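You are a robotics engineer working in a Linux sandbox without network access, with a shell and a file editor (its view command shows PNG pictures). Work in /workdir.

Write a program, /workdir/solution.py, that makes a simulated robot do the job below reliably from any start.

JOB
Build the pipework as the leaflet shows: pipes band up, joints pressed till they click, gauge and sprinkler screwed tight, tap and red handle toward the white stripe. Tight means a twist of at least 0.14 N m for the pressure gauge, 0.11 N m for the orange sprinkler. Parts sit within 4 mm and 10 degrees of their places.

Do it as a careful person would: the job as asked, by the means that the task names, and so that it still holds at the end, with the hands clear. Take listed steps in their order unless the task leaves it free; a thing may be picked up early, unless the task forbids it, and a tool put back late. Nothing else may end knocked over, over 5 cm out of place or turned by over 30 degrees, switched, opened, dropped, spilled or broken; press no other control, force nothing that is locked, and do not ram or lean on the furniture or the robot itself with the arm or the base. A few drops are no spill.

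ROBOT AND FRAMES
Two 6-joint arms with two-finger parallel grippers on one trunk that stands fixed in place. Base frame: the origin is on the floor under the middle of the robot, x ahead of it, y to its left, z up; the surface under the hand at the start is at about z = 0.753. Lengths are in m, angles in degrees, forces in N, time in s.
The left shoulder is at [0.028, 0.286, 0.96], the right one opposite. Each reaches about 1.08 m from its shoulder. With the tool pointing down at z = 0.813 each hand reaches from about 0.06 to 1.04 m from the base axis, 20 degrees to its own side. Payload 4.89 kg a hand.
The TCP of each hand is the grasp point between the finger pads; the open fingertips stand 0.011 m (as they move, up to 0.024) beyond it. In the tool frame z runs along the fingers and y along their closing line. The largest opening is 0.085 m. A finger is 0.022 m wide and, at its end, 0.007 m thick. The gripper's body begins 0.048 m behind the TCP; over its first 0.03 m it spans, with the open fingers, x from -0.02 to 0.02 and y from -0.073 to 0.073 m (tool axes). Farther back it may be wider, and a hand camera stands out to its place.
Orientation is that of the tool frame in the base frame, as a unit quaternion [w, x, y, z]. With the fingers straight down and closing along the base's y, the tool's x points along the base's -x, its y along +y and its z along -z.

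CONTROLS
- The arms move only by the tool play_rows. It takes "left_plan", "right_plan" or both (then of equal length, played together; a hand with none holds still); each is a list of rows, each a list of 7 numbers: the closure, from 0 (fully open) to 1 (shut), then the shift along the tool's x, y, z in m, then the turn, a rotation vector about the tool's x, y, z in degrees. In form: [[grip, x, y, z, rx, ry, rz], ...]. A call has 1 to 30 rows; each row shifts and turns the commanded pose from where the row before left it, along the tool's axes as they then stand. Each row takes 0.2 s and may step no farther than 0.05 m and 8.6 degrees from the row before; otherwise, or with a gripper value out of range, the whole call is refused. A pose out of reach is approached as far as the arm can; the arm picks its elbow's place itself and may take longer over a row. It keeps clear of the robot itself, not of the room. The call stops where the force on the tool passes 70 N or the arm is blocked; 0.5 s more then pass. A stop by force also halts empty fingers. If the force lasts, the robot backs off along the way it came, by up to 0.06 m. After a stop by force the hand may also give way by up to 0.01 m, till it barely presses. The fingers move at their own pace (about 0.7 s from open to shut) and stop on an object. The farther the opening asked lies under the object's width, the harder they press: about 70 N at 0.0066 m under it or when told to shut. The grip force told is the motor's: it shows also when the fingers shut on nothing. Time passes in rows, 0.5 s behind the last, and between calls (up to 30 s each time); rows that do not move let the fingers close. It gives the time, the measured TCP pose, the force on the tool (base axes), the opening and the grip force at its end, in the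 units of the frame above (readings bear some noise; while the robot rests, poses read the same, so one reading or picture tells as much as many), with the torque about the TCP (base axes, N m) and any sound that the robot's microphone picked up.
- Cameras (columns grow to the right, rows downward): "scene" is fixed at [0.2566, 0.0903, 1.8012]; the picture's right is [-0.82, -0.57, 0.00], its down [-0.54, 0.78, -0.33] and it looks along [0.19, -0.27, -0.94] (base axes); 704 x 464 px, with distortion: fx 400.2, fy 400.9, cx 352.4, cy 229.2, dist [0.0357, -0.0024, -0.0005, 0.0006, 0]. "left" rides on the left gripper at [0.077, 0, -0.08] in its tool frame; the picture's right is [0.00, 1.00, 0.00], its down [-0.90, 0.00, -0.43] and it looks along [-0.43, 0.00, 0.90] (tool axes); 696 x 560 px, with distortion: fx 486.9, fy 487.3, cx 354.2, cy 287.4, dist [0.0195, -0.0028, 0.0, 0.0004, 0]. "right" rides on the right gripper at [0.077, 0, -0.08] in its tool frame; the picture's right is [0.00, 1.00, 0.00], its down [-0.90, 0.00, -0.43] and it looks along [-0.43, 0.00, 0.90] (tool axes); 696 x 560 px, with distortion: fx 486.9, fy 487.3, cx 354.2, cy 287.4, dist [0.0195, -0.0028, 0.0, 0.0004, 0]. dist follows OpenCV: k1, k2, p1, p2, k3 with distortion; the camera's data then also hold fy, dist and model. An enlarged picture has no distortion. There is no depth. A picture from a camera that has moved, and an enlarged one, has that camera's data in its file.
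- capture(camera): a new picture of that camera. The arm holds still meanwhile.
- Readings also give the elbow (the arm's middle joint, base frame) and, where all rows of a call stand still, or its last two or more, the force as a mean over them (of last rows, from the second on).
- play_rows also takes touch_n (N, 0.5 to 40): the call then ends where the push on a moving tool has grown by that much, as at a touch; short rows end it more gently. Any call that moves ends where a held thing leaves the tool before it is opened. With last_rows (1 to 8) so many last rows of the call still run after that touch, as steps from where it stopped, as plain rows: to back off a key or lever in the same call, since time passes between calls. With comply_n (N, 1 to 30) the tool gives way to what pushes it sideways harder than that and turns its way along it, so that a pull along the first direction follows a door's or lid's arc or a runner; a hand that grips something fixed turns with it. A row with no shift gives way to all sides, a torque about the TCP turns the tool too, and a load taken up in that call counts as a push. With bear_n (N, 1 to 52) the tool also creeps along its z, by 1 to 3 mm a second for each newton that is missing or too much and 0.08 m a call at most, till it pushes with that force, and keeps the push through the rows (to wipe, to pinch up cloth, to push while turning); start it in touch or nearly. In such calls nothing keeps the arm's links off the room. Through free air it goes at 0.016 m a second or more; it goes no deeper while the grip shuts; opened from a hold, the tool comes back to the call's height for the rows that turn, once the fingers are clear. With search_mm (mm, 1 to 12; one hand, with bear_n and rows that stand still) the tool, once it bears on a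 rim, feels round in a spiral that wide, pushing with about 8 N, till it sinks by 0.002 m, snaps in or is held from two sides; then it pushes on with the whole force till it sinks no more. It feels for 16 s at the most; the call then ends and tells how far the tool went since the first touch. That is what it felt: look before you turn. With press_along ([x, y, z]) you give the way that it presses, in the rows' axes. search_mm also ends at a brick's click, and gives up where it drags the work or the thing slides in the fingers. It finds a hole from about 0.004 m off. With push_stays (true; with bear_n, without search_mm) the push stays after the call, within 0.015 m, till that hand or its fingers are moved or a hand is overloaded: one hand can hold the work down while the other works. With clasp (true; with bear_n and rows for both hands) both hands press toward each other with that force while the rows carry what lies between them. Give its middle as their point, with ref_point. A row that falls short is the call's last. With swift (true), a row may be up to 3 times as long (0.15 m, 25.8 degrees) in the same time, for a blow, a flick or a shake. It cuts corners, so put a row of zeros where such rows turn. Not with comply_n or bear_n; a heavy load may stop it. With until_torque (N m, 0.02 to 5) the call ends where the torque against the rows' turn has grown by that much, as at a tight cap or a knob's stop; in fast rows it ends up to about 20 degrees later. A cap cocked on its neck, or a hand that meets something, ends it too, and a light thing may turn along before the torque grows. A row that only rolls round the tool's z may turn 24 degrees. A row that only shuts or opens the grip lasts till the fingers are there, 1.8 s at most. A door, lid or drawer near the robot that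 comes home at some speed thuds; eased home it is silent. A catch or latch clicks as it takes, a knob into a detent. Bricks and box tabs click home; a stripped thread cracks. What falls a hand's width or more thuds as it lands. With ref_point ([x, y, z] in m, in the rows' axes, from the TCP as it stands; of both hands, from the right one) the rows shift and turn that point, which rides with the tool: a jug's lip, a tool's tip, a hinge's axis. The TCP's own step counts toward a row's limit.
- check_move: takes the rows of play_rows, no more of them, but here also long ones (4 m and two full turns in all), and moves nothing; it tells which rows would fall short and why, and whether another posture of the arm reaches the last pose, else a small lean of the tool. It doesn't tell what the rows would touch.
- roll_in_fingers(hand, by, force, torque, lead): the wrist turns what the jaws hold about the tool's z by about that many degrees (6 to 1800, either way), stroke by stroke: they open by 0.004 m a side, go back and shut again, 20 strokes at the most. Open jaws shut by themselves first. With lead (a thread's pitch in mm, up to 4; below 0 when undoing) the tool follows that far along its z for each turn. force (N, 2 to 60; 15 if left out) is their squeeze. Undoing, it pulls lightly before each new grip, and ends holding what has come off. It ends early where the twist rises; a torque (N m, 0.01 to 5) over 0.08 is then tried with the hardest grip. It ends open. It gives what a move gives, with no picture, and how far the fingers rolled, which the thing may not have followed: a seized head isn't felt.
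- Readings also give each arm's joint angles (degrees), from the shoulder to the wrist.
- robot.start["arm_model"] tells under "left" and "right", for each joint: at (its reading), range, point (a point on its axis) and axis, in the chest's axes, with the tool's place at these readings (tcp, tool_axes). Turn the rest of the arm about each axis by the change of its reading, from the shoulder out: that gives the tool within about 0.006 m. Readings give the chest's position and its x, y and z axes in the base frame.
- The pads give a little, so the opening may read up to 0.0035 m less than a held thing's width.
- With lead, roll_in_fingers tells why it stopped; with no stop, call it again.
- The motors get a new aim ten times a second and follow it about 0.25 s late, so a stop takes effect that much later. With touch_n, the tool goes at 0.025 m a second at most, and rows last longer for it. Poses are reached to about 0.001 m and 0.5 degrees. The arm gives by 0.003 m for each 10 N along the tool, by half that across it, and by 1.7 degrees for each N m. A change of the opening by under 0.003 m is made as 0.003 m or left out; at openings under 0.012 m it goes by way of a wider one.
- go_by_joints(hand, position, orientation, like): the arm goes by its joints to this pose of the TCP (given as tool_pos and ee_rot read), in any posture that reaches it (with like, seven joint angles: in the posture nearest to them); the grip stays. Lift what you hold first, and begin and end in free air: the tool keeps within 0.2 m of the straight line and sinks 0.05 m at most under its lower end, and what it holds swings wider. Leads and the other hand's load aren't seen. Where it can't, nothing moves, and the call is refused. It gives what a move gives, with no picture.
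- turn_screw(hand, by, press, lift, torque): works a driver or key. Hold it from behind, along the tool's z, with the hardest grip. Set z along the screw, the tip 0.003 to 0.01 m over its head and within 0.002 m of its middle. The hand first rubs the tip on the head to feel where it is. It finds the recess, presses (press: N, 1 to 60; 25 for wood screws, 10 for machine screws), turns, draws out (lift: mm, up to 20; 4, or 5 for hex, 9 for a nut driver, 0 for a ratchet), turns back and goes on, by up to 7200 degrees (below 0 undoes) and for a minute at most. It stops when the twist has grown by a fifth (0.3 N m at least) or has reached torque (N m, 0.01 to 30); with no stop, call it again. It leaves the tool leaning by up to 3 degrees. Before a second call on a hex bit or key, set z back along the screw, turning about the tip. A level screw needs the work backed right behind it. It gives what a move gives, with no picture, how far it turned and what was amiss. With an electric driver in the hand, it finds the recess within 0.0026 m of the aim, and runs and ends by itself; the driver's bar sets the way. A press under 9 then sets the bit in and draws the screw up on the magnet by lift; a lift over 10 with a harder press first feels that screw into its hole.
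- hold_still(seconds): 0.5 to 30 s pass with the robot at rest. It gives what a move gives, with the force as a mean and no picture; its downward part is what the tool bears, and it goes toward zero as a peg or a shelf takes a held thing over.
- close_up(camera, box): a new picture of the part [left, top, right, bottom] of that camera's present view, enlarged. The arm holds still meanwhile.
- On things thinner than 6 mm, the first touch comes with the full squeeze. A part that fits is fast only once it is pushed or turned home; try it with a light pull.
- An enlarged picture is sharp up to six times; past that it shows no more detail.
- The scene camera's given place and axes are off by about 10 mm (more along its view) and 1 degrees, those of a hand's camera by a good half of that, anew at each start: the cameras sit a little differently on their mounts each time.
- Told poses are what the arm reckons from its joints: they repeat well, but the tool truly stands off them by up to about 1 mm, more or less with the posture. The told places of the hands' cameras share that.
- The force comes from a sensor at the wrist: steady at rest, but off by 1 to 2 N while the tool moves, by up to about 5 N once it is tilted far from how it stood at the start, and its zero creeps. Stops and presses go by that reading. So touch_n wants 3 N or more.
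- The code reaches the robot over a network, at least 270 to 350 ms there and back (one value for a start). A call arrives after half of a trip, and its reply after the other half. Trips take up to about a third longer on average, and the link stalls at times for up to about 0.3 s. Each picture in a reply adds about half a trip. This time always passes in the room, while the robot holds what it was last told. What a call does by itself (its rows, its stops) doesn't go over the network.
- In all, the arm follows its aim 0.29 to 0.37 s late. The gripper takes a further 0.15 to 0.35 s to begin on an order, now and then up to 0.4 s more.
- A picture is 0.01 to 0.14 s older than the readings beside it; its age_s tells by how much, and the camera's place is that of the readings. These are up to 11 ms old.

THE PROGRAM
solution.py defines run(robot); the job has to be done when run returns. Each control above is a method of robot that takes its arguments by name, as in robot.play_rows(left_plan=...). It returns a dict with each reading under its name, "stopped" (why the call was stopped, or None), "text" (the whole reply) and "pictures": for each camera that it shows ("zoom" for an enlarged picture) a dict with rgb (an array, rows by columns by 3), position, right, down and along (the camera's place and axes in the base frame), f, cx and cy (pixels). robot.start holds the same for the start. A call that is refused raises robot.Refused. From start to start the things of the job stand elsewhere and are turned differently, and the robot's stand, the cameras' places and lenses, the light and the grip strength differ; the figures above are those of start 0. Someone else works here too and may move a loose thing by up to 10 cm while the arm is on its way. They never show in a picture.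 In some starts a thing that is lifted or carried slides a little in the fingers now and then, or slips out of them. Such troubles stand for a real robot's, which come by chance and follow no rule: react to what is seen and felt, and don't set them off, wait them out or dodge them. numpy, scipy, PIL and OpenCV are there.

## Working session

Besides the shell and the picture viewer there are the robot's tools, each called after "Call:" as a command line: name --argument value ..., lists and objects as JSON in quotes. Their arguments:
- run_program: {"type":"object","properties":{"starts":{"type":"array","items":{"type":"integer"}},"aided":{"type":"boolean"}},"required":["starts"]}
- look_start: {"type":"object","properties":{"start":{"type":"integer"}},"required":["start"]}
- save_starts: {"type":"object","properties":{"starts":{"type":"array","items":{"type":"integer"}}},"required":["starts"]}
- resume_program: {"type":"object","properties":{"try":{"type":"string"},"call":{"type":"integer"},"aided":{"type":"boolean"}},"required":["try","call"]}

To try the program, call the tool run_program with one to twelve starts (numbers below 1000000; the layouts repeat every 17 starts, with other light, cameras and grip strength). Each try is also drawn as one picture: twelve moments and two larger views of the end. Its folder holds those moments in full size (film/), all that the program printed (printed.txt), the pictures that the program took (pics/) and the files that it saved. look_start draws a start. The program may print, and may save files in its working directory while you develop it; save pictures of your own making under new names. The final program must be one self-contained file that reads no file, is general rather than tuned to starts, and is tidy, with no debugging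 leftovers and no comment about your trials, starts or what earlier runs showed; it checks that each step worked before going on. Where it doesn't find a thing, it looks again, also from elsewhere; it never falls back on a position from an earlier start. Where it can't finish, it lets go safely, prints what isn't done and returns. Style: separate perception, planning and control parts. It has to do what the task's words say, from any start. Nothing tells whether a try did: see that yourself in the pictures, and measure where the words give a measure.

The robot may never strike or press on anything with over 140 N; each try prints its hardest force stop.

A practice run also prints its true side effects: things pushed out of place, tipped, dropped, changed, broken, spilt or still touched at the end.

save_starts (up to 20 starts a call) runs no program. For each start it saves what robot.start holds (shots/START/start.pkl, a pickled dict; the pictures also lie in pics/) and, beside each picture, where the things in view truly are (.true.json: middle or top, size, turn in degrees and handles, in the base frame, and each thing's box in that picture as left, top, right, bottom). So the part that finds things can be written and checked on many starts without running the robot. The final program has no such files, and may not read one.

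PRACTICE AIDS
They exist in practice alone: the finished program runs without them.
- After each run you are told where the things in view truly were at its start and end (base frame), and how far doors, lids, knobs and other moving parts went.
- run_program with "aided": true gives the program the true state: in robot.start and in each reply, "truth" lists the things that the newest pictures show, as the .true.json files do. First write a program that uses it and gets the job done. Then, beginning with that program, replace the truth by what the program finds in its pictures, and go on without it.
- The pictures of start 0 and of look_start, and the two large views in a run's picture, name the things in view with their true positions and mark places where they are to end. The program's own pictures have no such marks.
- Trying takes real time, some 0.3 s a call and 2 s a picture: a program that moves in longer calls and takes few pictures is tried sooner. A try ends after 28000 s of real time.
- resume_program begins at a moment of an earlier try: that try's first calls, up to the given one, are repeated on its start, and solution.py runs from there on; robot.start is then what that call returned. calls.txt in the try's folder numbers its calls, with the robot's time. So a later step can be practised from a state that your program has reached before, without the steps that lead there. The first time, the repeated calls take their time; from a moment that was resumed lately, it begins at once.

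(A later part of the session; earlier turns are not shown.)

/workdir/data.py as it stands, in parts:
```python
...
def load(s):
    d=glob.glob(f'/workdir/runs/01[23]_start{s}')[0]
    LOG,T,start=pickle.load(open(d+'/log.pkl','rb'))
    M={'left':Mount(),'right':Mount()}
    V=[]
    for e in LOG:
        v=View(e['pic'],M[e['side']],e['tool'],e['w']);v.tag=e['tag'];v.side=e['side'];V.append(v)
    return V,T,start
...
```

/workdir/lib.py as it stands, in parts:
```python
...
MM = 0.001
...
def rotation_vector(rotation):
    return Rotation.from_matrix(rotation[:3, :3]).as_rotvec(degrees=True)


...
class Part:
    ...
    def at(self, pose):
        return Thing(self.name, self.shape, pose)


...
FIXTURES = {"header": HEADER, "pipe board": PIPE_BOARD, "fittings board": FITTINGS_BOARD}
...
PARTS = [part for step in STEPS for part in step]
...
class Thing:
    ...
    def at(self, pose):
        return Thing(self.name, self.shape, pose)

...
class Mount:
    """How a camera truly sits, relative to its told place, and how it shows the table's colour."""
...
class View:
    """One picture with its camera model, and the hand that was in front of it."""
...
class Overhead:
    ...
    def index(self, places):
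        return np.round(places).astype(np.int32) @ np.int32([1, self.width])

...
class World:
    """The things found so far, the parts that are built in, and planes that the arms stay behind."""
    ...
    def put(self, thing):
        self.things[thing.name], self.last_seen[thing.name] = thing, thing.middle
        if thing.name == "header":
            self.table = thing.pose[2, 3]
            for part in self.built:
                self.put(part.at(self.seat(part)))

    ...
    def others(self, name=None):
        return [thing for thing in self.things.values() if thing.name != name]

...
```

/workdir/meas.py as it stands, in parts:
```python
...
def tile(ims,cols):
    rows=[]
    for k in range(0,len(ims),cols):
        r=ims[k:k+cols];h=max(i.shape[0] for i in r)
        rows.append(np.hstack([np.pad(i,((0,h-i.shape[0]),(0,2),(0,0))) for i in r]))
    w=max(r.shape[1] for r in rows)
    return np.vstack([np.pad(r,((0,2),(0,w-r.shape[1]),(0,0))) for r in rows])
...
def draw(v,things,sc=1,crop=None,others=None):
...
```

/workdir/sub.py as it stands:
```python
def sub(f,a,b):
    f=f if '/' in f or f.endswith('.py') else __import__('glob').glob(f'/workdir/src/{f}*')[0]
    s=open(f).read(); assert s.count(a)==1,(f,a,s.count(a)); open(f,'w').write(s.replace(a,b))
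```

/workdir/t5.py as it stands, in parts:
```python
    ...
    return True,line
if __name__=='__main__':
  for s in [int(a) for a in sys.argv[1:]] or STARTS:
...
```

Call:
run_program --starts '[2,11]' --aided true

```text
start 2: the program ran to its end; ended at 917 s after 348 calls; force stops 1, the hardest at 70 N; side effects: none; picture: runs/015_start2/film.png
truly, at the start (base frame, m): pipe header middle [0.482, 0.054, 0.787], turned 78.0 degrees; red-banded pipe middle [0.455, 0.28, 0.807], turned -65.0 degrees; white stop valve middle [0.611, -0.171, 0.8], turned -82.0 degrees; yellow-banded pipe middle [0.394, 0.407, 0.797], turned -65.0 degrees; elbow tap middle [0.6, -0.308, 0.821], turned -82.0 degrees; blue-banded pipe middle [0.545, 0.323, 0.802], turned -65.0 degrees; threaded socket middle [0.63, -0.239, 0.786], turned -82.0 degrees; pressure gauge middle [0.541, -0.18, 0.787], turned -82.0 degrees; green-banded pipe middle [0.485, 0.45, 0.822], turned -65.0 degrees; white reducer middle [0.496, -0.244, 0.78], turned 165.0 degrees; thin riser pipe middle [0.515, 0.386, 0.804], turned -65.0 degrees; orange sprinkler middle [0.501, -0.349, 0.785], turned 157.0 degrees; black-banded pipe middle [0.424, 0.343, 0.814], turned -65.0 degrees; pipe end cap middle [0.467, -0.19, 0.78], turned -82.0 degrees; pipe board middle [0.47, 0.365, 0.769], turned -65.0 degrees; fittings board middle [0.555, -0.249, 0.781], turned -82.0 degrees
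truly, at the end (base frame, m): pipe header middle [0.481, 0.054, 0.787], turned 77.0 degrees; red-banded pipe middle [0.457, -0.055, 0.841], turned -103.0 degrees; white stop valve middle [0.466, -0.058, 0.894], turned 77.0 degrees; yellow-banded pipe middle [0.457, -0.055, 0.937], turned -117.0 degrees; elbow tap middle [0.505, -0.066, 0.983], turned 78.0 degrees; blue-banded pipe middle [0.473, 0.018, 0.836], turned -103.0 degrees; threaded socket middle [0.473, 0.018, 0.872], turned -50.0 degrees; pressure gauge middle [0.473, 0.018, 0.899], turned -58.0 degrees; green-banded pipe middle [0.49, 0.091, 0.856], turned -102.0 degrees; white reducer middle [0.49, 0.091, 0.915], turned 96.0 degrees; thin riser pipe middle [0.49, 0.091, 0.957], turned -102.0 degrees; orange sprinkler middle [0.49, 0.091, 1.001], turned -155.0 degrees; black-banded pipe middle [0.506, 0.164, 0.848], turned -87.0 degrees; pipe end cap middle [0.506, 0.164, 0.891], turned -57.0 degrees
The pipework is built.

start 11: the program ran to its end; ended at 1047 s after 419 calls; force stops 0; side effects: none; picture: runs/015_start11/film.png
truly, at the start (base frame, m): pipe header middle [0.625, 0.101, 0.785], turned 153.0 degrees; red-banded pipe middle [0.511, 0.309, 0.804], turned -71.0 degrees; white stop valve middle [0.716, -0.114, 0.797], turned -78.0 degrees; yellow-banded pipe middle [0.465, 0.441, 0.794], turned -71.0 degrees; elbow tap middle [0.714, -0.252, 0.818], turned -78.0 degrees; blue-banded pipe middle [0.605, 0.342, 0.799], turned -71.0 degrees; threaded socket middle [0.529, -0.219, 0.773], turned 118.0 degrees; pressure gauge middle [0.647, -0.128, 0.785], turned -78.0 degrees; green-banded pipe middle [0.559, 0.474, 0.819], turned -71.0 degrees; white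 reducer middle [0.588, -0.211, 0.778], turned -144.0 degrees; thin riser pipe middle [0.582, 0.408, 0.802], turned -71.0 degrees; orange sprinkler middle [0.513, -0.287, 0.768], turned -81.0 degrees; black-banded pipe middle [0.488, 0.375, 0.812], turned -71.0 degrees; pipe end cap middle [0.573, -0.144, 0.777], turned -78.0 degrees; pipe board middle [0.535, 0.391, 0.767], turned -71.0 degrees; fittings board middle [0.666, -0.196, 0.778], turned -78.0 degrees
truly, at the end (base frame, m): pipe header middle [0.63, 0.108, 0.785], turned 141.0 degrees; red-banded pipe middle [0.717, 0.037, 0.838], turned -111.0 degrees; white stop valve middle [0.723, 0.044, 0.891], turned 140.0 degrees; yellow-banded pipe middle [0.717, 0.037, 0.934], turned -148.0 degrees; elbow tap middle [0.749, 0.075, 0.98], turned 140.0 degrees; blue-banded pipe middle [0.659, 0.084, 0.833], turned -114.0 degrees; threaded socket middle [0.659, 0.084, 0.87], turned 35.0 degrees; pressure gauge middle [0.659, 0.084, 0.896], turned -84.0 degrees; green-banded pipe middle [0.601, 0.132, 0.853], turned -116.0 degrees; white reducer middle [0.601, 0.132, 0.913], turned 171.0 degrees; thin riser pipe middle [0.601, 0.132, 0.954], turned -99.0 degrees; orange sprinkler middle [0.601, 0.132, 0.999], turned -94.0 degrees; black-banded pipe middle [0.543, 0.179, 0.846], turned -122.0 degrees; pipe end cap middle [0.543, 0.179, 0.889], turned -70.0 degrees
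Trying afresh: the socket is not where it was.
Trying afresh: the reducer does not sit right.
Trying afresh: the valve is not where it was.
Trying afresh: the valve is not where it was.
Trying afresh: the sprinkler is not tight yet.
The pipework is built.
```

```bash
cd /workdir && grep -v '    \. ' runs/015_start2/log.txt | cut -c1-150 | head -75; echo; awk '/pick red pipe/,/build red pipe/' runs/015_start2/log.txt | cut -c1-230
```

```text
 10    18   set_bounds [601 -536 749] -81 d0.290
 12    24   find_fixture header True 0.48 [479.6 51.8 777.8] t0 err[-2.4 -2.2 -9.2] T0
 20    45   find_fixture fittings board True 0.50 [561.6 -249.2 774.7] t0 err[6.6 -0.2 -6.3] T0
 24    55   set_bounds [593 -566 755] -83 d0.320
 24    55   find_in_holders valve True 0.47 [611.7 -170.1 799.0] t0 err[0.7 0.9 -1.0] T0
 24    55   find_in_holders socket False 0.00 
 24    55   find_in_holders reducer False 0.00 
 24    55   find_in_holders cap True 0.54 [467.0 -188.8 779.3] t0 err[0.0 1.2 -0.7] T0
 24    55   find_in_holders gauge True 0.55 [541.5 -179.4 786.5] t0 err[0.5 0.6 -0.5] T0
 24    55   find_in_holders sprinkler False 0.00 
 24    55   find_in_holders tap True 0.45 [599.8 -307.6 819.5] t1 err[-0.2 0.4 -1.5] T1
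 24    55   find_loose socket False 0.27 
 24    55   find_loose reducer True 0.59 [496.3 -243.3 779.9] t95 err[0.3 0.7 -0.1] T97
 24    55   find_loose sprinkler True 0.49 [500.7 -347.8 785.4] t1 err[-0.3 1.2 0.4] T0
 24    55   settle_in right mount [-2.7 -0.3 -10.5 -0.3 0.8 0.5] header [481.4 55.1 788.2] t0 err[-0.6 1.1 1.2] T0 77.4
 27    74   find_fixture header True 0.50 [473.4 53.0 786.4] t0 err[-8.6 -1.0 -0.6] T0
 35    96   find_fixture pipe board True 0.66 [478.5 364.0 766.1] t0 err[8.5 -1.0 -2.9] T0
 39   107   find_in_holders red pipe True 0.49 [454.6 280.5 806.8] t0 err[-0.4 0.5 -0.2] T0
 39   107   find_in_holders blue pipe True 0.50 [545.0 323.7 801.8] t0 err[0.0 0.7 -0.2] T0
 39   107   find_in_holders green pipe True 0.48 [484.7 450.1 821.9] t0 err[-0.3 0.1 -0.1] T0
 39   107   find_in_holders black pipe True 0.53 [424.4 343.9 814.3] t0 err[0.4 0.9 0.3] T0
 39   107   find_in_holders yellow pipe True 0.41 [394.5 407.0 796.8] t0 err[0.5 -0.0 -0.2] T0
 39   107   find_in_holders riser True 0.21 [514.8 386.8 804.3] t0 err[-0.2 0.8 0.3] T0
 39   107   settle_in left mount [3.4 5.6 -2.9 -0.3 0.1 0.2] header [482.1 54.5 789.0] t0 err[0.1 0.5 2.0] T0 77.6
 39   107 pick red pipe left merit 7.0 slant 0 w 21.6 open 36
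 41   112   confirm red pipe True 0.60 [454.7 280.0 806.8] t0 err[-0.3 -0.0 -0.2] T0
 46   122 put_on red pipe home tcp z 875.3
 48   125   in hand red pipe 0.50 mid[-0.4 -0.6 0.8] foot[-0.0 -0.7 0.8] rot[0.1 0.5 -0.0] [457.0 -55.8 877.8] t1 err[-1.0 -0.8 -0.2] T0
 48   125   confirm header True 0.61 [481.7 54.5 789.0] t0 err[-0.3 0.5 2.0] T0
 48   125   sight_base [0.0 0.0 0.0 -0.0 -0.0 0.0]
 58   143   confirm red pipe True 0.59 [457.7 -55.9 841.5] t0 err[-0.3 0.1 0.5] T0
 58   143 build red pipe misfit [0.6 0.9 0.1]
 58   143 pick blue pipe left merit 7.0 slant 0 w 21.6 open 36
 60   148   confirm blue pipe True 0.64 [545.2 322.9 801.9] t0 err[0.2 -0.1 -0.1] T0
 65   158 put_on blue pipe home tcp z 865.6
 67   161   in hand blue pipe 0.53 mid[0.4 -0.1 0.0] foot[0.6 -0.1 0.0] rot[0.0 0.4 0.0] [473.6 17.3 874.7] t0 err[-0.4 0.3 0.7] T0
 67   161   confirm header True 0.61 [481.9 54.4 789.0] t0 err[-0.1 0.4 2.0] T0
 67   161   sight_base [0.0 -0.0 0.0 -0.0 -0.0 0.0]
 77   180   confirm blue pipe True 0.61 [474.0 18.0 837.3] t0 err[-0.0 0.0 1.3] T0
 77   180 build blue pipe misfit [0.3 1.7 0.0]
 77   180 pick green pipe left merit 7.0 slant 0 w 21.6 open 36
 79   185   confirm green pipe True 0.62 [484.7 449.7 821.9] t0 err[-0.3 -0.3 -0.1] T0
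 84   195 put_on green pipe home tcp z 904.0
 86   199   in hand green pipe 0.50 mid[-0.3 -0.4 0.3] foot[0.3 -0.2 0.3] rot[-0.1 0.6 0.0] [488.9 89.8 896.7] t0 err[-0.1 -0.2 -0.3] T0
 86   199   confirm header True 0.59 [481.8 54.7 789.0] t0 err[-0.2 0.7 2.0] T0
 86   199   sight_base [-0.0 -0.0 -0.0 -0.0 -0.0 0.0]
 96   217   confirm green pipe True 0.57 [490.0 91.1 856.7] t0 err[0.0 0.1 0.7] T0
 96   217 build green pipe misfit [0.4 1.2 0.2]
 96   217 pick black pipe left merit 7.0 slant 0 w 21.6 open 36
 98   221   confirm black pipe True 0.68 [424.6 343.5 814.4] t0 err[0.6 0.5 0.4] T0
103   230 put_on black pipe home tcp z 889.8
105   233   in hand black pipe 0.54 mid[-0.6 0.2 0.1] foot[-0.1 0.2 0.1] rot[-0.0 0.5 -0.0] [506.5 163.6 889.5] t0 err[0.5 -0.4 -0.5] T1
105   233   confirm header True 0.66 [482.1 54.4 789.0] t0 err[0.1 0.4 2.0] T0
105   233   sight_base [-0.0 -0.0 -0.0 -0.0 0.0 0.0]
114   249   confirm black pipe True 0.58 [506.2 164.2 849.2] t0 err[0.2 0.2 1.2] T0
114   249 build black pipe misfit [0.1 1.2 0.1]
114   249 search socket
114   249 take_stock [532 -249 775]
121   271   confirm fittings board True 0.60 [555.2 -247.8 779.6] t0 err[0.2 1.2 -1.4] T0
121   271   confirm valve True 0.51 [611.8 -169.9 798.9] t0 err[0.8 1.1 -1.1] T0
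121   271   confirm reducer True 0.55 [496.3 -242.9 779.7] t94 err[0.3 1.1 -0.3] T97
121   271   confirm cap True 0.57 [467.0 -188.7 780.0] t0 err[0.0 1.3 0.0] T0
121   271   confirm gauge True 0.57 [541.7 -179.1 786.7] t1 err[0.7 0.9 -0.3] T0
121   271   confirm sprinkler True 0.44 [500.8 -347.8 784.9] t0 err[-0.2 1.2 -0.1] T0
121   271   confirm tap True 0.49 [599.9 -307.7 818.7] t1 err[-0.1 0.3 -2.3] T1
121   271   find_in_holders socket False 0.00 
121   271   find_loose socket True 0.32 [629.9 -238.1 784.1] t0 err[-0.1 0.9 -1.9] T0
121   271 pick valve right merit 6.3 slant 0 w 28.9 open 43
123   280   confirm valve True 0.61 [611.3 -169.6 798.9] t0 err[0.3 1.4 -1.1] T0
128   289 put_on valve home tcp z 932.1
131   297   in hand valve 0.46 mid[-0.2 0.2 0.1] foot[-0.8 0.1 -0.0] rot[0.2 -1.2 -0.1] [465.5 -58.4 933.9] t1 err[-1.5 0.6 -1.1] T0
131   297   confirm header True 0.45 [482.0 54.2 789.0] t0 err[0.0 0.2 2.0] T0
131   297   sight_base [-0.4 -0.6 -0.0 -0.0 0.0 -0.0]
140   312   confirm valve True 0.49 [466.7 -57.6 893.2] t0 err[-0.3 0.4 -0.8] T1
140   312 build valve misfit [0.4 -0.4 0.5]

 39   107 pick red pipe left merit 7.0 slant 0 w 21.6 open 36
 40   112    . l 7  [453.4 280.5 881.7] j6 -64 w36.1 F [0 -0 0] T [0.02 0.04 0.00]    
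 41   112   confirm red pipe True 0.60 [454.7 280.0 806.8] t0 err[-0.3 -0.0 -0.2] T0
 42   114    . l 2  [454.9 280.2 876.1] j6 -63 w36.1 F [-0 -0 0] T [0.05 0.01 0.00]    
 43   115    . l 2  [455.0 280.2 876.1] j6 -64 w36.1 F [0 -1 0] T [0.09 0.05 0.00]    
 44   118    . l 7 {'touch_n': 6} [454.9 279.6 841.5] j6 -64 w36.1 F [0 -0 -0] T [0.11 0.06 0.00]    
 45   120    . l 2  [454.8 279.7 841.6] j6 -64 w21.3 F [-0 0 -0] T [0.06 0.06 0.00]    
 46   122    . l 4  [454.7 279.8 870.0] j6 -64 w21.3 F [-0 -0 -1] T [0.12 0.00 -0.02]    
 46   122 put_on red pipe home tcp z 875.3
 47   125    . l 13  [457.6 -56.0 913.3] j6 -65 w21.3 F [-0 0 -0] T [0.05 0.02 -0.01]    
 48   125   in hand red pipe 0.50 mid[-0.4 -0.6 0.8] foot[-0.0 -0.7 0.8] rot[0.1 0.5 -0.0] [457.0 -55.8 877.8] t1 err[-1.0 -0.8 -0.2] T0
 48   125   confirm header True 0.61 [481.7 54.5 789.0] t0 err[-0.3 0.5 2.0] T0
 48   125   sight_base [0.0 0.0 0.0 -0.0 -0.0 0.0]
 49   128    . l 3  [459.0 -55.4 899.8] j6 -65 w21.3 F [-0 0 -0] T [0.05 0.03 0.00]    
 50   129    . l 2  [457.9 -55.5 898.7] j6 -65 w21.3 F [-0 0 -0] T [0.06 0.04 0.00]    
 51   132    . l 9 {'touch_n': 10} [458.2 -55.6 876.7] j6 -65 w21.3 F [-1 0 6] T [0.15 0.07 0.00]    
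 52   134    . l 10 {'bear_n': 52} [458.0 -56.1 875.5] j6 -65 w21.3 F [-10 6 52] T [0.49 0.41 0.02]  snap  
 53   136    . l 3  [457.8 -55.9 875.5] j6 -65 w21.3 F [4 -6 8] T [0.16 -0.03 -0.01]    
 54   138    . l 3  [457.8 -55.9 875.5] j6 -65 w21.3 F [2 -3 2] T [0.06 -0.06 -0.02]    
 55   139    . l 3  [457.8 -56.0 875.5] j6 -65 w21.3 F [3 -0 2] T [0.08 -0.11 -0.02]    
 56   141    . l 2  [457.5 -55.9 874.5] j6 -65 w35.6 F [0 -0 0] T [0.09 0.03 0.01]    
 57   143    . l 5  [457.2 -55.7 914.2] j6 -65 w35.6 F [-0 0 -1] T [0.05 0.00 -0.01]    
 58   143   confirm red pipe True 0.59 [457.7 -55.9 841.5] t0 err[-0.3 0.1 0.5] T0
 58   143 build red pipe misfit [0.6 0.9 0.1]
```

```bash
cd /workdir && cat > lg <<'E'
#!/bin/bash
# lg RUN from to [q]
f=$(ls -d /workdir/runs/$1* | tail -1)/log.txt
awk -v a=$2 -v b=$3 '$1>=a && $1<=b' $f | if [ "$4" = q ]; then grep -v '    \. '; else cat; fi | sed -E "s/ +/ /g; s/-0([] ])/0\1/g; s/-?0\.00?([] ])/0\1/g; s/'//g; s/t: [0-9.]+ \|.*(chest|$)//" | cut -c1-${W:-170}
E
chmod +x lg; grep -n 'put_on\|tighten\|set_down\|70 N\|force' runs/015_start2/log.txt | cut -c1-140 | tail -16; W=900 ./lg 015_start2 225 262
```

```text
265:208   459 put_on reducer home tcp z 943.7
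274:215   472    . r 9 {'touch_n': 10} [493.3 91.0 958.8] j6 -130 w22.7 F [-0 0 -0] T [0.06 -0.13 -0.01] stopped in row 8 (right hand): the 
275:216   474    . r 10 {'bear_n': 52} [494.0 90.2 952.9] j6 -130 w22.7 F [-3 1 1] T [-0.03 -0.11 -0.01] stopped in row 4 (right hand): the 
287:227   503    . l 6 {'touch_n': 10} [489.9 90.9 962.2] j6 -4 w0.0 F [-0 -0 1] T [0.07 0.02 0.02] stopped in row 6 (left hand): the force 
305:242   533 put_on gauge home tcp z 919.2
312:247   542    . r 7 {'touch_n': 5} [472.7 17.6 925.2] j6 2 w44.8 F [0 1 -1] T [-0.08 -0.10 -0.01] stopped in row 6 (right hand): the forc
317:251   552 tighten gauge left
324:258   644    . l 0 {'by': 1440, 'force': 30, 'torque': 0.28, 'lead': 1.8} [473.0 17.9 918.8] j6 -9 w65.2 F [-1 -0 0] T [0.03 -0.13 0.01]
336:267   661 put_on yellow pipe home tcp z 962.0
358:284   696 put_on riser home tcp z 989.5
388:308   745 put_on sprinkler home tcp z 1010.9
395:313   756    . r 6 {'touch_n': 5} [489.0 90.0 1015.4] j6 140 w29.1 F [-0 -1 1] T [-0.12 -0.11 -0.02] stopped in row 6 (right hand): the 
400:317   765 tighten sprinkler left
408:325   859    . l 0 {'by': 1440, 'force': 30, 'torque': 0.22, 'lead': 1.8} [489.8 91.1 1012.8] j6 -93 w43.7 F [0 0 -0] T [-0.01 -0.11 0.0
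420:334   881 put_on tap home tcp z 980.9
428:340   897    . r 8 {'touch_n': 10} [456.3 -54.7 981.7] j6 -138 w28.8 F [-1 0 2] T [0.01 -0.10 -0.02] stopped in row 8 (right hand): the 
225 497 . r 5 [386.6 -426.0 1200.8] j6 -1 w37.2 F [0 1 0] T [-0.10 -0.13 -0.02] 
226 500 . l 14 [489.4 90.9 985.6] j6 -4 w0 F [0 0 0] T [0.01 0.03 0.02] 
227 503 . l 6 {touch_n: 10} [489.9 90.9 962.2] j6 -4 w0 F [0 0 1] T [0.07 0.02 0.02] stopped in row 6 (left hand): the force on the tool changed by as much as was asked; the commanded pose now lies on the rows line, as far along as the tool got 
228 506 . l 10 {bear_n: 52} [490 90.5 960.3] j6 -4 w0 F [-6 2 54] T [0.27 0.37 0.04] snap 
229 508 . l 3 [489.5 90.9 960.7] j6 -4 w0 F [1 -2 9] T [0 0.02 0.03] 
230 509 . l 3 [488.9 91.0 960.8] j6 -4 w0 F [2 0 3] T [0.04 0.02 0.01] 
231 511 . l 3 [488.4 91.0 974.8] j6 -4 w0 F [0 0 -1] T [0.05 0.03 0.01] 
232 513 . l 2 [488.5 91.0 974.7] j6 -5 w85.1 F [0 0 -1] T [0.05 0.02 0.01] 
233 513 confirm reducer True 0.43 [489.6 91.1 917.4] t0 err[-0.4 0.1 2.4] T0
233 513 build reducer misfit [0.4 2.8 0.4]
233 513 pick gauge right merit 7.0 slant 0 w 45.0 open 59
234 518 . l 15 [384.6 471.2 1201.4] j6 -1 w85.1 F [0 -1 0] T [0.12 -0.01 0.01] 
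235 519 . l 2 [381.2 471.2 1199.9] j6 -2 w85.1 F [-1 0 0] T [0.04 -0.06 0.01] 
236 523 . r 17 [541.2 -179.7 837.6] j6 5 w59.1 F [0 0 0] T [0.04 -0.12 -0.02] 
237 523 confirm gauge True 0.75 [541.1 -179.0 786.6] t0 err[0.1 1.0 -0.4] T0
238 525 . r 2 [541.5 -179.6 830.9] j6 5 w59.1 F [0 1 0] T [-0.01 -0.13 -0.01] 
239 526 . r 2 [541.4 -178.4 830.9] j6 5 w59.1 F [0 1 1] T [-0.02 -0.10 -0.02] 
240 528 . r 5 {touch_n: 6} [540.7 -179.3 807.7] j6 5 w59.1 F [0 0 0] T [-0.03 -0.08 -0.01] 
241 531 . r 2 [540.7 -179.2 808.1] j6 5 w44.8 F [0 0 0] T [-0.03 -0.11 -0.02] 
242 533 . r 4 [540.5 -179.3 836.9] j6 5 w44.8 F [0 0 -2] T [-0.04 -0.10 -0.03] 
242 533 put_on gauge home tcp z 919.2
243 536 . r 14 [471.9 17.9 952.7] j6 1 w44.8 F [0 0 -2] T [0 -0.12 -0.03] 
244 536 in hand gauge 0.75 mid[-0.7 0.1 0] foot[-0.8 0.2 0] rot[0 -0.3 0] [472.7 18.7 931.2] t0 err[-0.3 0.7 -0.8] T0
244 536 confirm header True 0.60 [481.3 55.1 789.0] t0 err[-0.7 1.1 2.0] T0
244 536 sight_base [0.1 -0.3 0 0 0 0]
245 539 . r 3 [473.0 17.7 936.9] j6 1 w44.8 F [0 0 -2] T [-0.04 -0.15 0] 
246 540 . r 2 [473.1 17.7 936.6] j6 2 w44.8 F [0 0 -2] T [-0.05 -0.10 -0.01] 
247 542 . r 7 {touch_n: 5} [472.7 17.6 925.2] j6 2 w44.8 F [0 1 -1] T [-0.08 -0.10 -0.01] stopped in row 6 (right hand): the force on the tool changed by as much as was asked; the commanded pose now lies on the rows line, as far along as the tool got 
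248 546 . r 15 {bear_n: 6} [472.5 18.4 924.6] j6 122 w44.8 F [2 -1 5] T [-0.07 -0.04 0.02] 
249 548 . r 3 [472.5 18.4 924.6] j6 122 w44.8 F [3 -1 2] T [0.03 -0.07 0] 
250 550 . r 2 [471.6 18.5 923.5] j6 122 w59.6 F [0 0 1] T [-0.03 -0.05 -0.01] 
251 552 . r 5 [471.4 18.3 957.3] j6 122 w59.6 F [0 0 1] T [-0.02 -0.12 -0.03] 
251 552 tighten gauge left
252 556 . r 18 [385.9 -425.9 1199.5] j6 -1 w59.6 F [0 0 2] T [-0.13 -0.08 -0.02] 
253 561 . l 18 [473.0 18.1 955.1] j6 4 w55.2 F [0 0 0] T [0.04 -0.03 0.02] 
254 561 confirm gauge True 0.78 [474.2 17.0 903.1] t0 err[1.2 -1.0 0.1] T0
255 563 . l 2 [474.2 17.2 948.8] j6 3 w55.2 F [0 0 0] T [0.02 -0.04 0.02] 
256 564 . l 2 [474.2 17.1 948.8] j6 4 w55.2 F [0 0 0] T [-0.01 -0.05 0.03] 
257 566 . l 6 {touch_n: 6} [474.2 16.8 921.8] j6 4 w55.2 F [0 0 0] T [0.01 -0.08 0.03] 
258 644 . l 0 {by: 1440, force: 30, torque: 0.28, lead: 1.8} [473.0 17.9 918.8] j6 -9 w65.2 F [-1 0 0] T [0.03 -0.13 0.01] the twist at the wrist rose to the torque asked for 
259 646 . l 5 [473.1 17.9 951.6] j6 -9 w65.2 F [0 0 0] T [0.06 -0.11 0.01] 
260 646 confirm gauge True 0.76 [473.7 17.4 898.7] t0 err[0.7 -0.6 -0.3] T0
260 646 build gauge misfit [1.1 1.0 0.1]
260 646 pick yellow pipe left merit 7.0 slant 0 w 21.6 open 36
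261 652 . l 20 [394.6 406.8 861.7] j6 -11 w36.1 F [0 0 -1] T [0.06 -0.13 0.03] 
262 652 confirm yellow pipe True 0.43 [394.6 406.3 796.8] t0 err[0.6 -0.7 -0.2] T0
```

```bash
cd /workdir && python3 - <<'E'
from sub import sub
sub('/workdir/lg','''s/ +/ /g;''','''s/ +/ /g; s/stopped in row ([0-9]+) .[a-z]+ hand.:/STOP\\1/; s/the force on the tool changed.*tool got/touch/;''')
E
W=330 ./lg 015_start2 182 224; grep -h "'by'" runs/015_start2/log.txt | tail -1 | cut -c150-; grep -B1 -A1 "70" runs/015_start2/printed.txt | head
```

```text
182 399 . r 4 [504.9 164.2 937.7] j6 -65 w43.7 F [0 -1 0] T [0.04 -0.16 -0.03] 
183 399 confirm cap True 0.68 [505.1 164.7 891.0] t0 err[-0.9 0.7 0] T0
183 399 build cap misfit [0.2 0.4 0.4]
183 399 examine reducer
184 405 . r 18 [494.7 -246.7 892.0] j6 -72 w43.7 F [0 -1 0] T [0.01 -0.14 0] 
185 407 . r 2 [494.7 -246.7 892.0] j6 -72 w85.1 F [0 0 0] T [0 -0.10 -0.01] 
187 413 . r 24 [481.9 -217.8 886.0] j6 73 w85.1 F [0 -1 0] T [0.12 -0.15 0] 
188 413 confirm reducer True 0.59 [496.3 -243.5 779.8] t95 err[0.3 0.5 -1.2] T97
188 413 confirm gauge True 0.70 [541.4 -179.2 786.7] t0 err[0.4 0.8 -0.3] T0
188 413 find_loose reducer True 0.59 [496.4 -243.4 779.9] t96 err[0.4 0.6 -1.1] T97
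188 413 pick reducer right merit 6.4 slant 61 w 28.9 open 43
189 418 . r 13 [496.9 -240.8 832.5] j6 131 w43.7 F [0 -2 -2] T [0.07 -0.05 0.01] 
190 418 confirm reducer True 0.57 [496.6 -243.4 779.9] t97 err[0.6 0.6 -1.1] T97
191 420 . r 2 [497.9 -240.6 827.3] j6 131 w43.7 F [0 -2 -2] T [0.02 -0.10 0.06] 
192 422 . r 2 [497.0 -239.8 827.4] j6 132 w43.7 F [0 -3 -2] T [0.11 -0.10 0.03] 
193 424 . r 7 {touch_n: 6} [497.4 -240.5 796.0] j6 132 w43.7 F [0 0 0] T [0.07 -0.10 0.03] 
194 426 . r 2 [497.4 -240.4 796.1] j6 132 w28.8 F [0 1 0] T [0.01 -0.11 0.06] 
195 428 . r 4 [497.3 -240.6 824.5] j6 132 w28.8 F [-1 1 -1] T [-0.04 -0.15 0.07] 
195 428 set_down reducer [481.9 -227.0 765.2] t0
196 435 . r 30 [476.6 -225.0 904.5] j6 -57 w28.8 F [1 0 1] T [0.14 -0.13 0.17] 
197 440 . r 18 [468.0 -219.4 809.6] j6 -134 w28.8 F [1 0 3] T [0.22 0.03 0.29] 
198 440 in hand reducer 0.43 mid[0.8 -0.1 -1.3] foot[0.8 0 -1.2] rot[-0.1 0.4 -0.1] [481.4 -227.5 809.7] t1 err[-0.6 0.5 1.7] T1
199 442 . r 3 [468.3 -218.1 793.5] j6 -135 w28.8 F [1 1 2] T [0.15 0.01 0.19] 
200 444 . r 9 {touch_n: 3.5} [468.3 -218.0 790.6] j6 -135 w28.8 F [0 0 0] T [0.18 -0.02 0.26] STOP5 touch 
201 446 . r 2 [468.4 -218.0 790.6] j6 -135 w42.8 F [0 0 0] T [0.15 -0.03 0.22] 
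202 447 . r 4 [468.3 -218.3 820.4] j6 -135 w42.8 F [0 0 0] T [0.13 -0.06 0.21] 
202 447 pick reducer right merit 7.0 slant 0 w 23.0 open 37
203 452 . r 17 [481.3 -225.5 845.1] j6 -127 w36.7 F [-1 2 0] T [-0.01 -0.14 -0.01] 
204 452 confirm reducer True 0.45 [481.4 -226.0 787.2] t0 err[-0.6 1.0 -1.8] T0
205 454 . r 2 [481.4 -226.3 838.5] j6 -127 w36.7 F [-1 1 0] T [0.01 -0.12 -0.01] 
206 456 . r 5 {touch_n: 6} [481.9 -226.3 816.1] j6 -127 w36.7 F [0 0 0] T [-0.03 -0.13 0] 
207 458 . r 2 [481.8 -226.4 816.3] j6 -127 w22.7 F [0 0 1] T [-0.03 -0.12 -0.01] 
208 459 . r 3 [482.8 -226.4 843.6] j6 -127 w22.7 F [0 0 0] T [0 -0.15 -0.03] 
208 459 put_on reducer home tcp z 943.7
209 464 . r 18 [487.5 91.2 983.4] j6 -129 w22.7 F [0 1 0] T [-0.05 -0.14 -0.01] 
210 464 in hand reducer 0.47 mid[-2.1 0.3 3.0] foot[-1.0 0.3 3.0] rot[0 2.7 0] [484.9 91.5 951.2] t3 err[-3.1 0.5 -4.8] T0
211 466 . r 4 [493.6 90.7 986.8] j6 -130 w22.7 F [0 0 0] T [0.04 -0.17 -0.02] 
212 466 in hand reducer 0.51 mid[-0.4 0.1 0.4] foot[-0.4 0 0.4] rot[0 -0.1 0] [489.2 91.5 954.4] t0 err[-3.8 0.5 -4.6] T2
212 466 confirm header True 0.46 [481.6 54.9 789.0] t0 err[-0.4 0.9 2.0] T0
212 466 sight_base [-0.2 0.3 0 0 0 0]
213 468 . r 3 [493.7 90.7 970.1] j6 -130 w22.7 F [0 0 1] T [0 -0.15 -0.02] 
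214 470 . r 2 [493.6 90.6 970.2] j6 -130 w22.7 F [0 0 0] T [0.08 -0.12 -0.02] 
215 472 . r 9 {touch_n: 10} [493.3 91.0 958.8] j6 -130 w22.7 F [0 0 0] T [0.06 -0.13 -0.01] STOP8 touch 
216 474 . r 10 {bear_n: 52} [494.0 90.2 952.9] j6 -130 w22.7 F [-3 1 1] T [-0.03 -0.11 -0.01] STOP4 the force on the tool passed its limit at 70 N (the readings are from after the stop); the commanded pose is now the measured one 
217 477 . r 10 {bear_n: 52} [493.9 90.4 952.5] j6 -130 w22.7 F [-9 -6 51] T [-0.40 -0.03 -0.02] 
218 480 . r 10 {bear_n: 52} [493.9 90.4 952.4] j6 -130 w22.7 F [-9 -5 51] T [-0.45 -0.10 -0.02] 
219 481 . r 3 [493.5 90 952.4] j6 -130 w22.7 F [-2 2 13] T [-0.11 -0.26 -0.02] 
220 483 . r 3 [493.5 90.2 952.4] j6 -130 w22.7 F [-1 1 5] T [-0.10 -0.27 -0.01] 
221 484 . r 3 [493.6 90.2 952.4] j6 -130 w22.7 F [-1 1 0] T [-0.05 -0.46 -0.01] 
222 486 . r 2 [493.7 90.1 952.4] j6 -130 w37.5 F [0 1 0] T [-0.05 -0.10 -0.02] 
223 488 . r 3 [493.5 90.3 977.6] j6 -130 w37.2 F [0 1 0] T [-0.02 -0.10 -0.03] 
223 488 push_home reducer left
224 495 . r 30 [395.4 -383.2 1183.1] j6 -12 w37.2 F [0 1 0] T [-0.04 -0.11 -0.03] 
at the wrist rose to the torque asked for   t: 859.0 | left_tool_pos: [0.4898, 0.0911, 1.0128] | left_ee_rot: [-0.002, 0.848, 0.531, 0.001] | left_force: [-0.7, -0.1, -1.2] | left_mean force: [-0.54, 0.07, -1.04] | left_wrist_torque: [-0.01, -0.11, 0.02] | left_width: 0.0437 | left_finger_force: 0.1 | left_joint angles: [23.2, 7.3, 0.0, 101.5, 108.7, 90.2, -92.7] | left_elbow: [0.1069, 0.3921, 1.3819] | right_tool_pos: [0.3853, -0.4254, 1.1996] | right_ee_rot: [-0.002, 0.206, 0.979, -0.001] | right_force: [-0.9, -0.3, -0.7] | right_mean force: [-0.76, -0.16, -0.31] | right_wrist_torque: [0.05, -0.15, -0.03] | right_width: 0.0437 | right_finger_force: 0.1 | right_joint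 a
```

```bash
cd /workdir && export OMP_NUM_THREADS=1 && cat > lk.py <<'E'
from meas import *
import glob,sys
from PIL import Image
np.set_printoptions(suppress=True,linewidth=200,precision=2)
PN={p.name:p for p in PARTS}
NAMES={'red pipe':'red-banded pipe','blue pipe':'blue-banded pipe','green pipe':'green-banded pipe','black pipe':'black-banded pipe','yellow pipe':'yellow-banded pipe','riser':'thin riser pipe','valve':'white stop valve','tap':'elbow tap','gauge':'pressure gauge','cap':'pipe end cap','socket':'threaded socket','reducer':'white reducer','sprinkler':'orange sprinkler','header':'pipe header'}
def rundir(r): return sorted(glob.glob(f'/workdir/runs/{r}'))[-1]
@functools.cache
def looks(r): return {e['n']:e for e in pickle.load(open(rundir(r)+'/looks.pkl','rb'))}
def p6(E): return np.round(np.r_[E[:3,3]/MM,rotation_vector(E)],1)
def get(r,n):
    e=looks(r)[n];m=Mount();m.error,m.table_hue=e['err'],e['hue']
    v=View({**e['pic'],'rgb':np.array(Image.open(f"{rundir(r)}/pics/{n:03d}_{e['side']}.png").convert('RGB'))},m,e['tool'],e['w'])
    w=World()
    for k,P in e['things'].items(): w.put(Thing(k,FIXTURES[k] if k in FIXTURES else PN[k].shape,P))
    w.built=[PN[k] for k in e['built']];w.bounds=e['bounds']
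    held=e['held'] and PN[e['held'][0]].at(e['tool']@e['held'][1])
    return v,w,held,e
if __name__=='__main__':
    # lk.py run:n[:name[:scale[:half]]] ...
    ims=[]
    for a in sys.argv[1:]:
        r,n,*x=a.split(':');v,w,h,e=get(r,int(n));ts=w.others()+([h] if h else [])
        if x and x[0]=='raw': ims.append(cv2.resize(draw(v,[]),None,fx=.7,fy=.7));continue
        if not x: ims.append(cv2.resize(draw(v,ts),None,fx=.7,fy=.7));continue
        t=h if x[0]=='h' else w[x[0].replace('_',' ')]
        ims.append(draw(v,ts,float(x[1]) if x[1:] else 1.5,(t.middle,int(x[2]) if x[2:] else 170)))
    cv2.imwrite('v/a.jpg',tile(ims,2 if ims[0].shape[1]>400 else 3))
E
ls runs/015_start2/pics | sed -n '7,12p'; python3 lk.py 015_start2:210:h:2.2:240 015_start2:233:reducer:2.2:240
```

```text
004_left.json
004_left.png
006_left.json
006_left.png
010_right.json
010_right.pngTraceback (most recent call last):
  File "/workdir/lk.py", line 23, in <module>
    r,n,*x=a.split(':');v,w,h,e=get(r,int(n));ts=w.others()+([h] if h else [])
                                ~~~^^^^^^^^^^
  File "/workdir/lk.py", line 13, in get
    v=View({**e['pic'],'rgb':np.array(Image.open(f"{rundir(r)}/pics/{n:03d}_{e['side']}.png").convert('RGB'))},m,e['tool'],e['w'])
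                                      ~~~~~~~~~~^^^^^^^^^^^^^^^^^^^^^^^^^^^^^^^^^^^^^^^^^^^^^
    fp = builtins.open(filename, "rb")
FileNotFoundError: [Errno 2] No such file or directory: '/workdir/runs/015_start2/pics/233_left.png'
```

View /workdir/v/a.jpg

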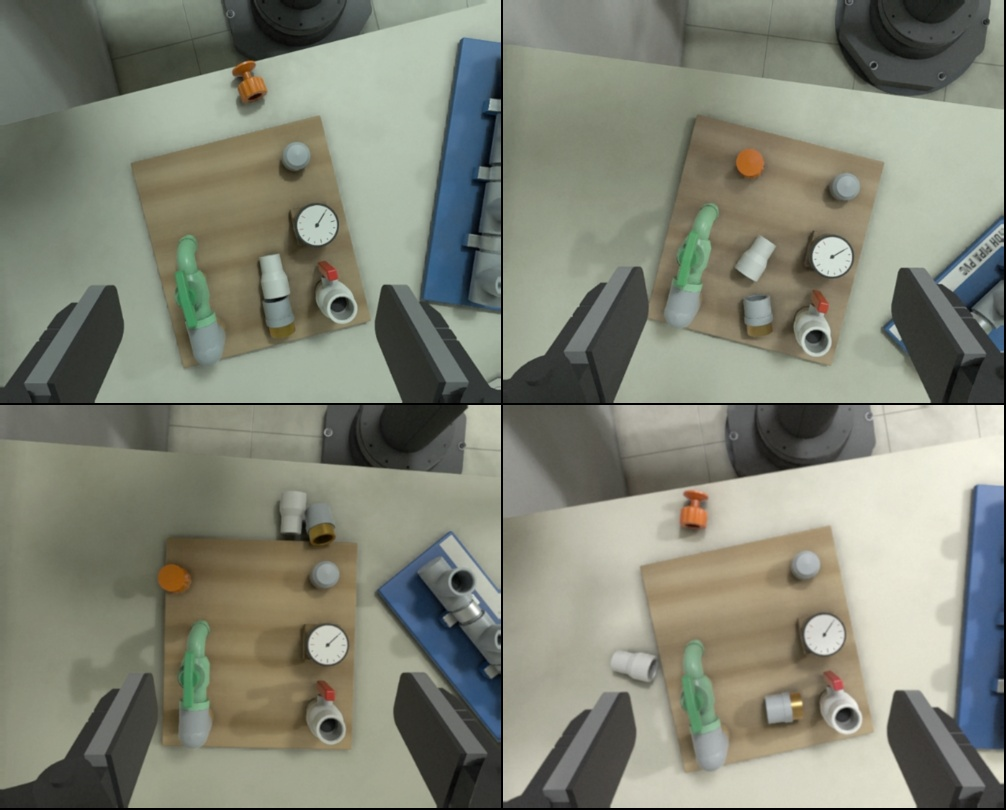

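```bash
cd /workdir && ls runs/015_start2/pics | grep png | tr '\n' ' ' | sed 's/.png//g' | cut -c1-900; python3 -c "
from lk import *
print(list(looks('015_start2')))"
```

```text
000_left 000_right 000_scene 004_left 006_left 010_right 013_right 016_right 019_right 022_right 025_right 027_right 030_right 033_right 037_left 040_left 043_left 046_left 048_left 051_left 054_left 056_left 065_left 077_left 080_left 089_left 101_left 103_left 111_left 123_left 125_left 133_left 143_left 147_right 150_right 152_right 155_right 164_right 174_right 177_right 179_right 182_right 189_right 200_right 203_right 210_right 221_right 224_right 227_right 229_right 238_right 244_right 251_right 253_right 276_left 280_right 287_right 298_left 305_left 307_left 314_left 323_left 325_left 332_left 342_left 346_right 348_right 350_right 357_right 369_left 376_left 379_right 386_right 396_right 
[3, 5, 8, 10, 12, 14, 16, 18, 20, 22, 24, 27, 29, 31, 33, 35, 37, 39, 41, 48, 58, 60, 67, 77, 79, 86, 96, 98, 105, 114, 117, 119, 121, 123, 131, 140, 143, 145, 147, 154, 164, 166, 173, 183, 186, 188, 190, 198, 204, 210, 212, 233, 237, 244, 254, 260, 262, 269, 277, 279, 286, 295, 299, 301, 303, 310, 321, 327, 330, 337, 346]
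```

```bash
cd /workdir && export OMP_NUM_THREADS=1 && python3 - <<'E'
from sub import sub
sub('lk.py','''f"{rundir(r)}/pics/{n:03d}_{e['side']}.png"''','''sorted(f for f in glob.glob(rundir(r)+'/pics/*.png') if '/000_' not in f)[list(looks(r)).index(n)]''')
E
python3 lk.py 015_start2:210:h:2.2:240 015_start2:233:reducer:2.2:240
```

```text
(no output)
```

View /workdir/v/a.jpg

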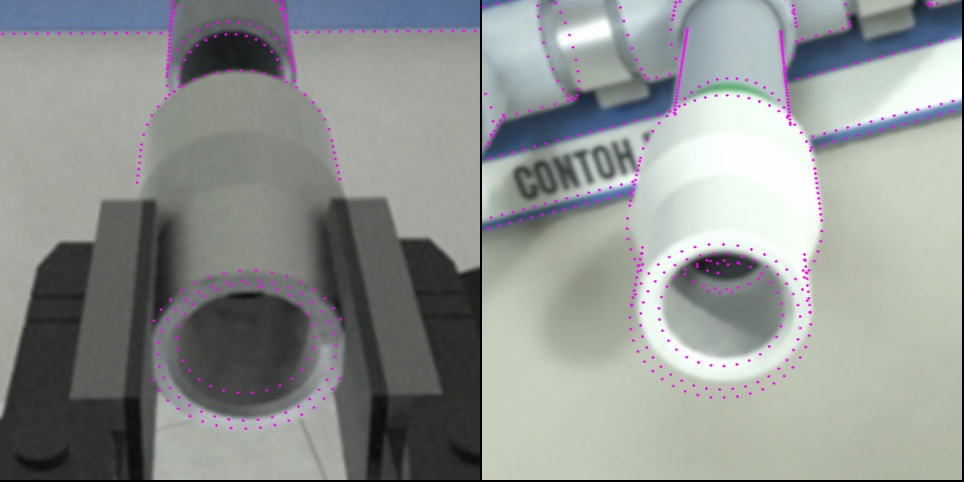

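```bash
cd /workdir && export OMP_NUM_THREADS=1 && python3 lk.py 015_start2:131:h:1.2 015_start2:154:h 015_start2:244:h:1.3 015_start2:286:h:1.3 015_start2:310:h 015_start2:337:h:0.8
```

```text
(no output)
```

View /workdir/v/a.jpg

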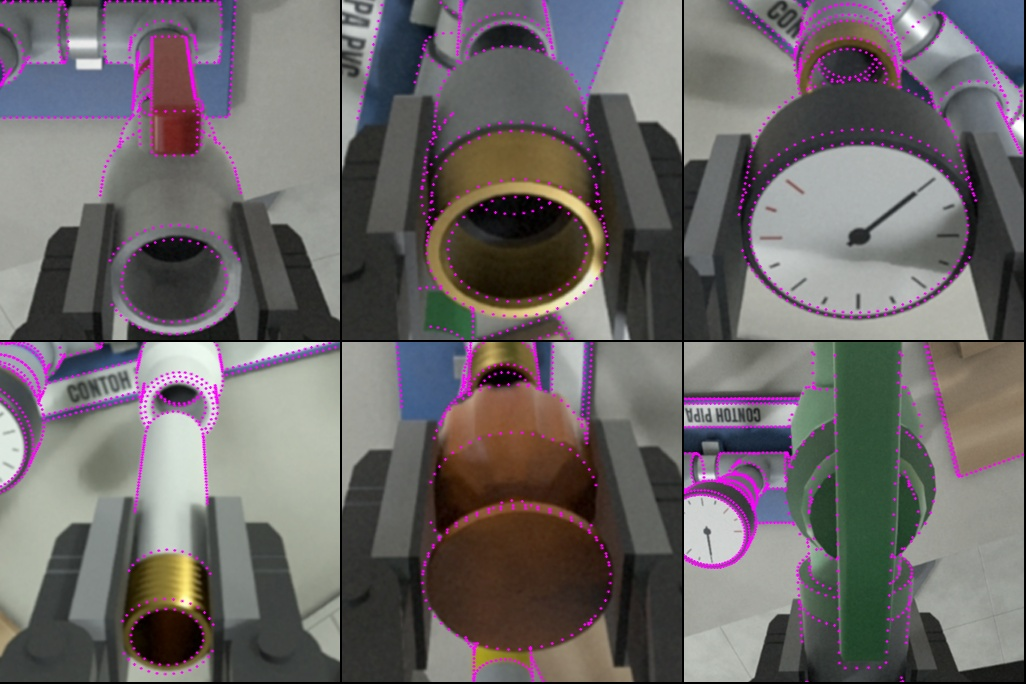

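```bash
cd /workdir && grep -h 'in hand\|misfit\|SETBACK\|confirm header\|tighten\|push_home' runs/015_start11/log.txt | sed -E 's/ +/ /g' | cut -c1-150 | sed -n '13,70p'
```

```text
121 267 in hand valve 0.49 mid[-0.2 0.7 0.7] foot[-0.1 0.6 0.7] rot[0.4 0.1 -0.5] [729.6 56.2 929.6] t0 err[0.6 -0.8 -0.4] T0
121 267 confirm header True 0.57 [626.3 101.6 785.6] t0 err[1.3 0.6 0.6] T0
131 285 build valve misfit [0.5 1.5 0.7]
140 303 in hand cap 0.59 mid[-0.2 1.0 0.5] foot[-0.7 0.9 0.4] rot[0.1 -2.1 0.0] [527.4 153.7 925.7] t2 err[1.4 -0.3 0.7] T0
140 303 confirm header True 0.63 [625.5 99.5 785.6] t0 err[0.5 -1.5 0.6] T0
150 321 build cap misfit [0.3 2.2 0.5]
164 355 in hand socket 0.35 mid[1.8 0.7 1.1] foot[1.4 0.7 1.5] rot[-0.2 -1.9 0.2] [656.8 -196.9 803.8] t2 err[0.8 1.1 0.8] T2
170 367 recover SETBACK the socket is not where it was
187 401 in hand socket 0.52 mid[-0.1 0.5 -1.0] foot[-0.3 0.5 -1.0] rot[0.2 -0.8 0.0] [659.0 81.5 907.8] t1 err[-0.0 -0.5 -0.2] T0
187 401 confirm header True 0.58 [625.4 100.7 785.6] t0 err[0.4 -0.3 0.6] T0
197 419 build socket misfit [0.6 1.1 0.5]
211 453 in hand reducer 0.40 mid[0.2 1.4 -0.7] foot[0.3 1.6 -0.7] rot[-0.2 0.2 -0.4] [587.0 -151.3 809.4] t0 err[1.0 -1.3 1.4] T1
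223 477 in hand reducer 0.56 mid[0.9 0.6 -2.1] foot[1.1 0.5 -2.1] rot[0.2 0.5 -0.0] [593.1 119.8 952.5] t0 err[1.1 0.8 2.5] T0
223 477 confirm header True 0.58 [625.8 100.6 785.6] t0 err[0.8 -0.4 0.6] T0
233 495 recover SETBACK the reducer does not sit right
241 510 confirm header True 0.55 [625.1 100.5 786.4] t0 err[0.1 -0.5 1.4] T0
241 510 push_home reducer left
250 532 build reducer misfit [1.1 0.5 0.6]
260 555 in hand gauge 0.74 mid[-0.3 0.4 0.1] foot[-0.4 0.4 0.1] rot[0.0 -0.2 0.0] [657.8 83.9 928.9] t0 err[-0.2 0.9 -0.1] T0
260 555 confirm header True 0.61 [625.0 101.9 786.4] t0 err[0.0 0.9 1.4] T0
267 570 tighten gauge left
277 668 build gauge misfit [1.0 0.4 0.2]
286 688 in hand yellow pipe 0.42 mid[-0.6 0.5 1.6] foot[-0.5 0.4 1.6] rot[0.2 0.1 -0.0] [726.0 48.8 971.3] t0 err[0.0 -1.2 -1.7] T0
286 688 confirm header False 0.10 [625.0 101.9 786.4] t0 err[-5.0 -6.1 1.4] T0
286 688 recover SETBACK the valve is not where it was
293 707 confirm header False 0.07 [625.0 101.9 786.4] t0 err[-5.0 -6.1 1.4] T0
297 714 in hand yellow pipe 0.49 mid[-0.4 0.1 0.6] foot[-0.2 -0.0 0.6] rot[0.3 0.3 -0.0] [723.6 49.4 973.4] t0 err[-1.4 -0.6 -1.6] T0
297 714 confirm header False 0.07 [625.0 101.9 786.4] t0 err[-5.0 -6.1 1.4] T0
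297 714 recover SETBACK the valve is not where it was
304 727 confirm header False 0.08 [625.0 101.9 786.4] t0 err[-5.0 -6.1 1.4] T0
306 730 confirm header True 0.48 [629.5 107.0 785.7] t0 err[-0.5 -1.0 0.7] T0
308 733 in hand yellow pipe 0.44 mid[0.6 -0.4 2.6] foot[0.4 -0.4 2.6] rot[0.0 -0.3 -0.0] [716.0 36.0 971.2] t0 err[-0.0 -1.0 -0.8] T1
308 733 confirm header True 0.62 [629.3 107.1 785.7] t0 err[-0.7 -0.9 0.7] T0
318 751 build yellow pipe misfit [1.3 0.6 0.5]
327 770 in hand riser 0.53 mid[-0.7 -0.1 0.8] foot[-0.3 -0.2 0.8] rot[0.1 0.6 -0.0] [599.2 130.4 992.8] t1 err[0.2 -0.6 -1.2] T0
327 770 confirm header True 0.62 [629.4 107.2 785.7] t0 err[-0.6 -0.8 0.7] T0
337 788 build riser misfit [1.1 -1.6 0.6]
352 828 in hand sprinkler 0.36 mid[0.3 0.4 -1.3] foot[0.4 0.0 -1.1] rot[0.6 0.7 1.1] [506.1 15.6 794.9] t1 err[1.1 0.6 1.9] T1
366 859 in hand sprinkler 0.39 mid[1.3 1.5 -1.7] foot[0.6 1.4 -1.7] rot[0.2 -2.4 0.0] [599.7 132.1 1034.4] t3 err[-1.3 0.1 1.4] T0
366 859 confirm header True 0.60 [629.3 107.0 785.7] t0 err[-0.7 -1.0 0.7] T0
374 876 tighten sprinkler left
381 954 recover SETBACK the sprinkler is not tight yet
389 969 confirm header True 0.56 [629.2 107.2 785.8] t0 err[-0.8 -0.8 0.8] T0
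389 969 tighten sprinkler left
397 993 build sprinkler misfit [0.6 -0.6 0.2]
408 1022 in hand tap 0.44 mid[0.4 1.0 -0.3] foot[-0.2 0.9 -1.2] rot[0.8 -1.0 -0.5] [748.0 71.2 1019.8] t1 err[1.0 -0.8 -0.2] T1
408 1022 confirm header True 0.50 [631.2 108.9 785.8] t0 err[1.2 0.9 0.8] T0
418 1041 build tap misfit [0.6 1.8 0.6]
```

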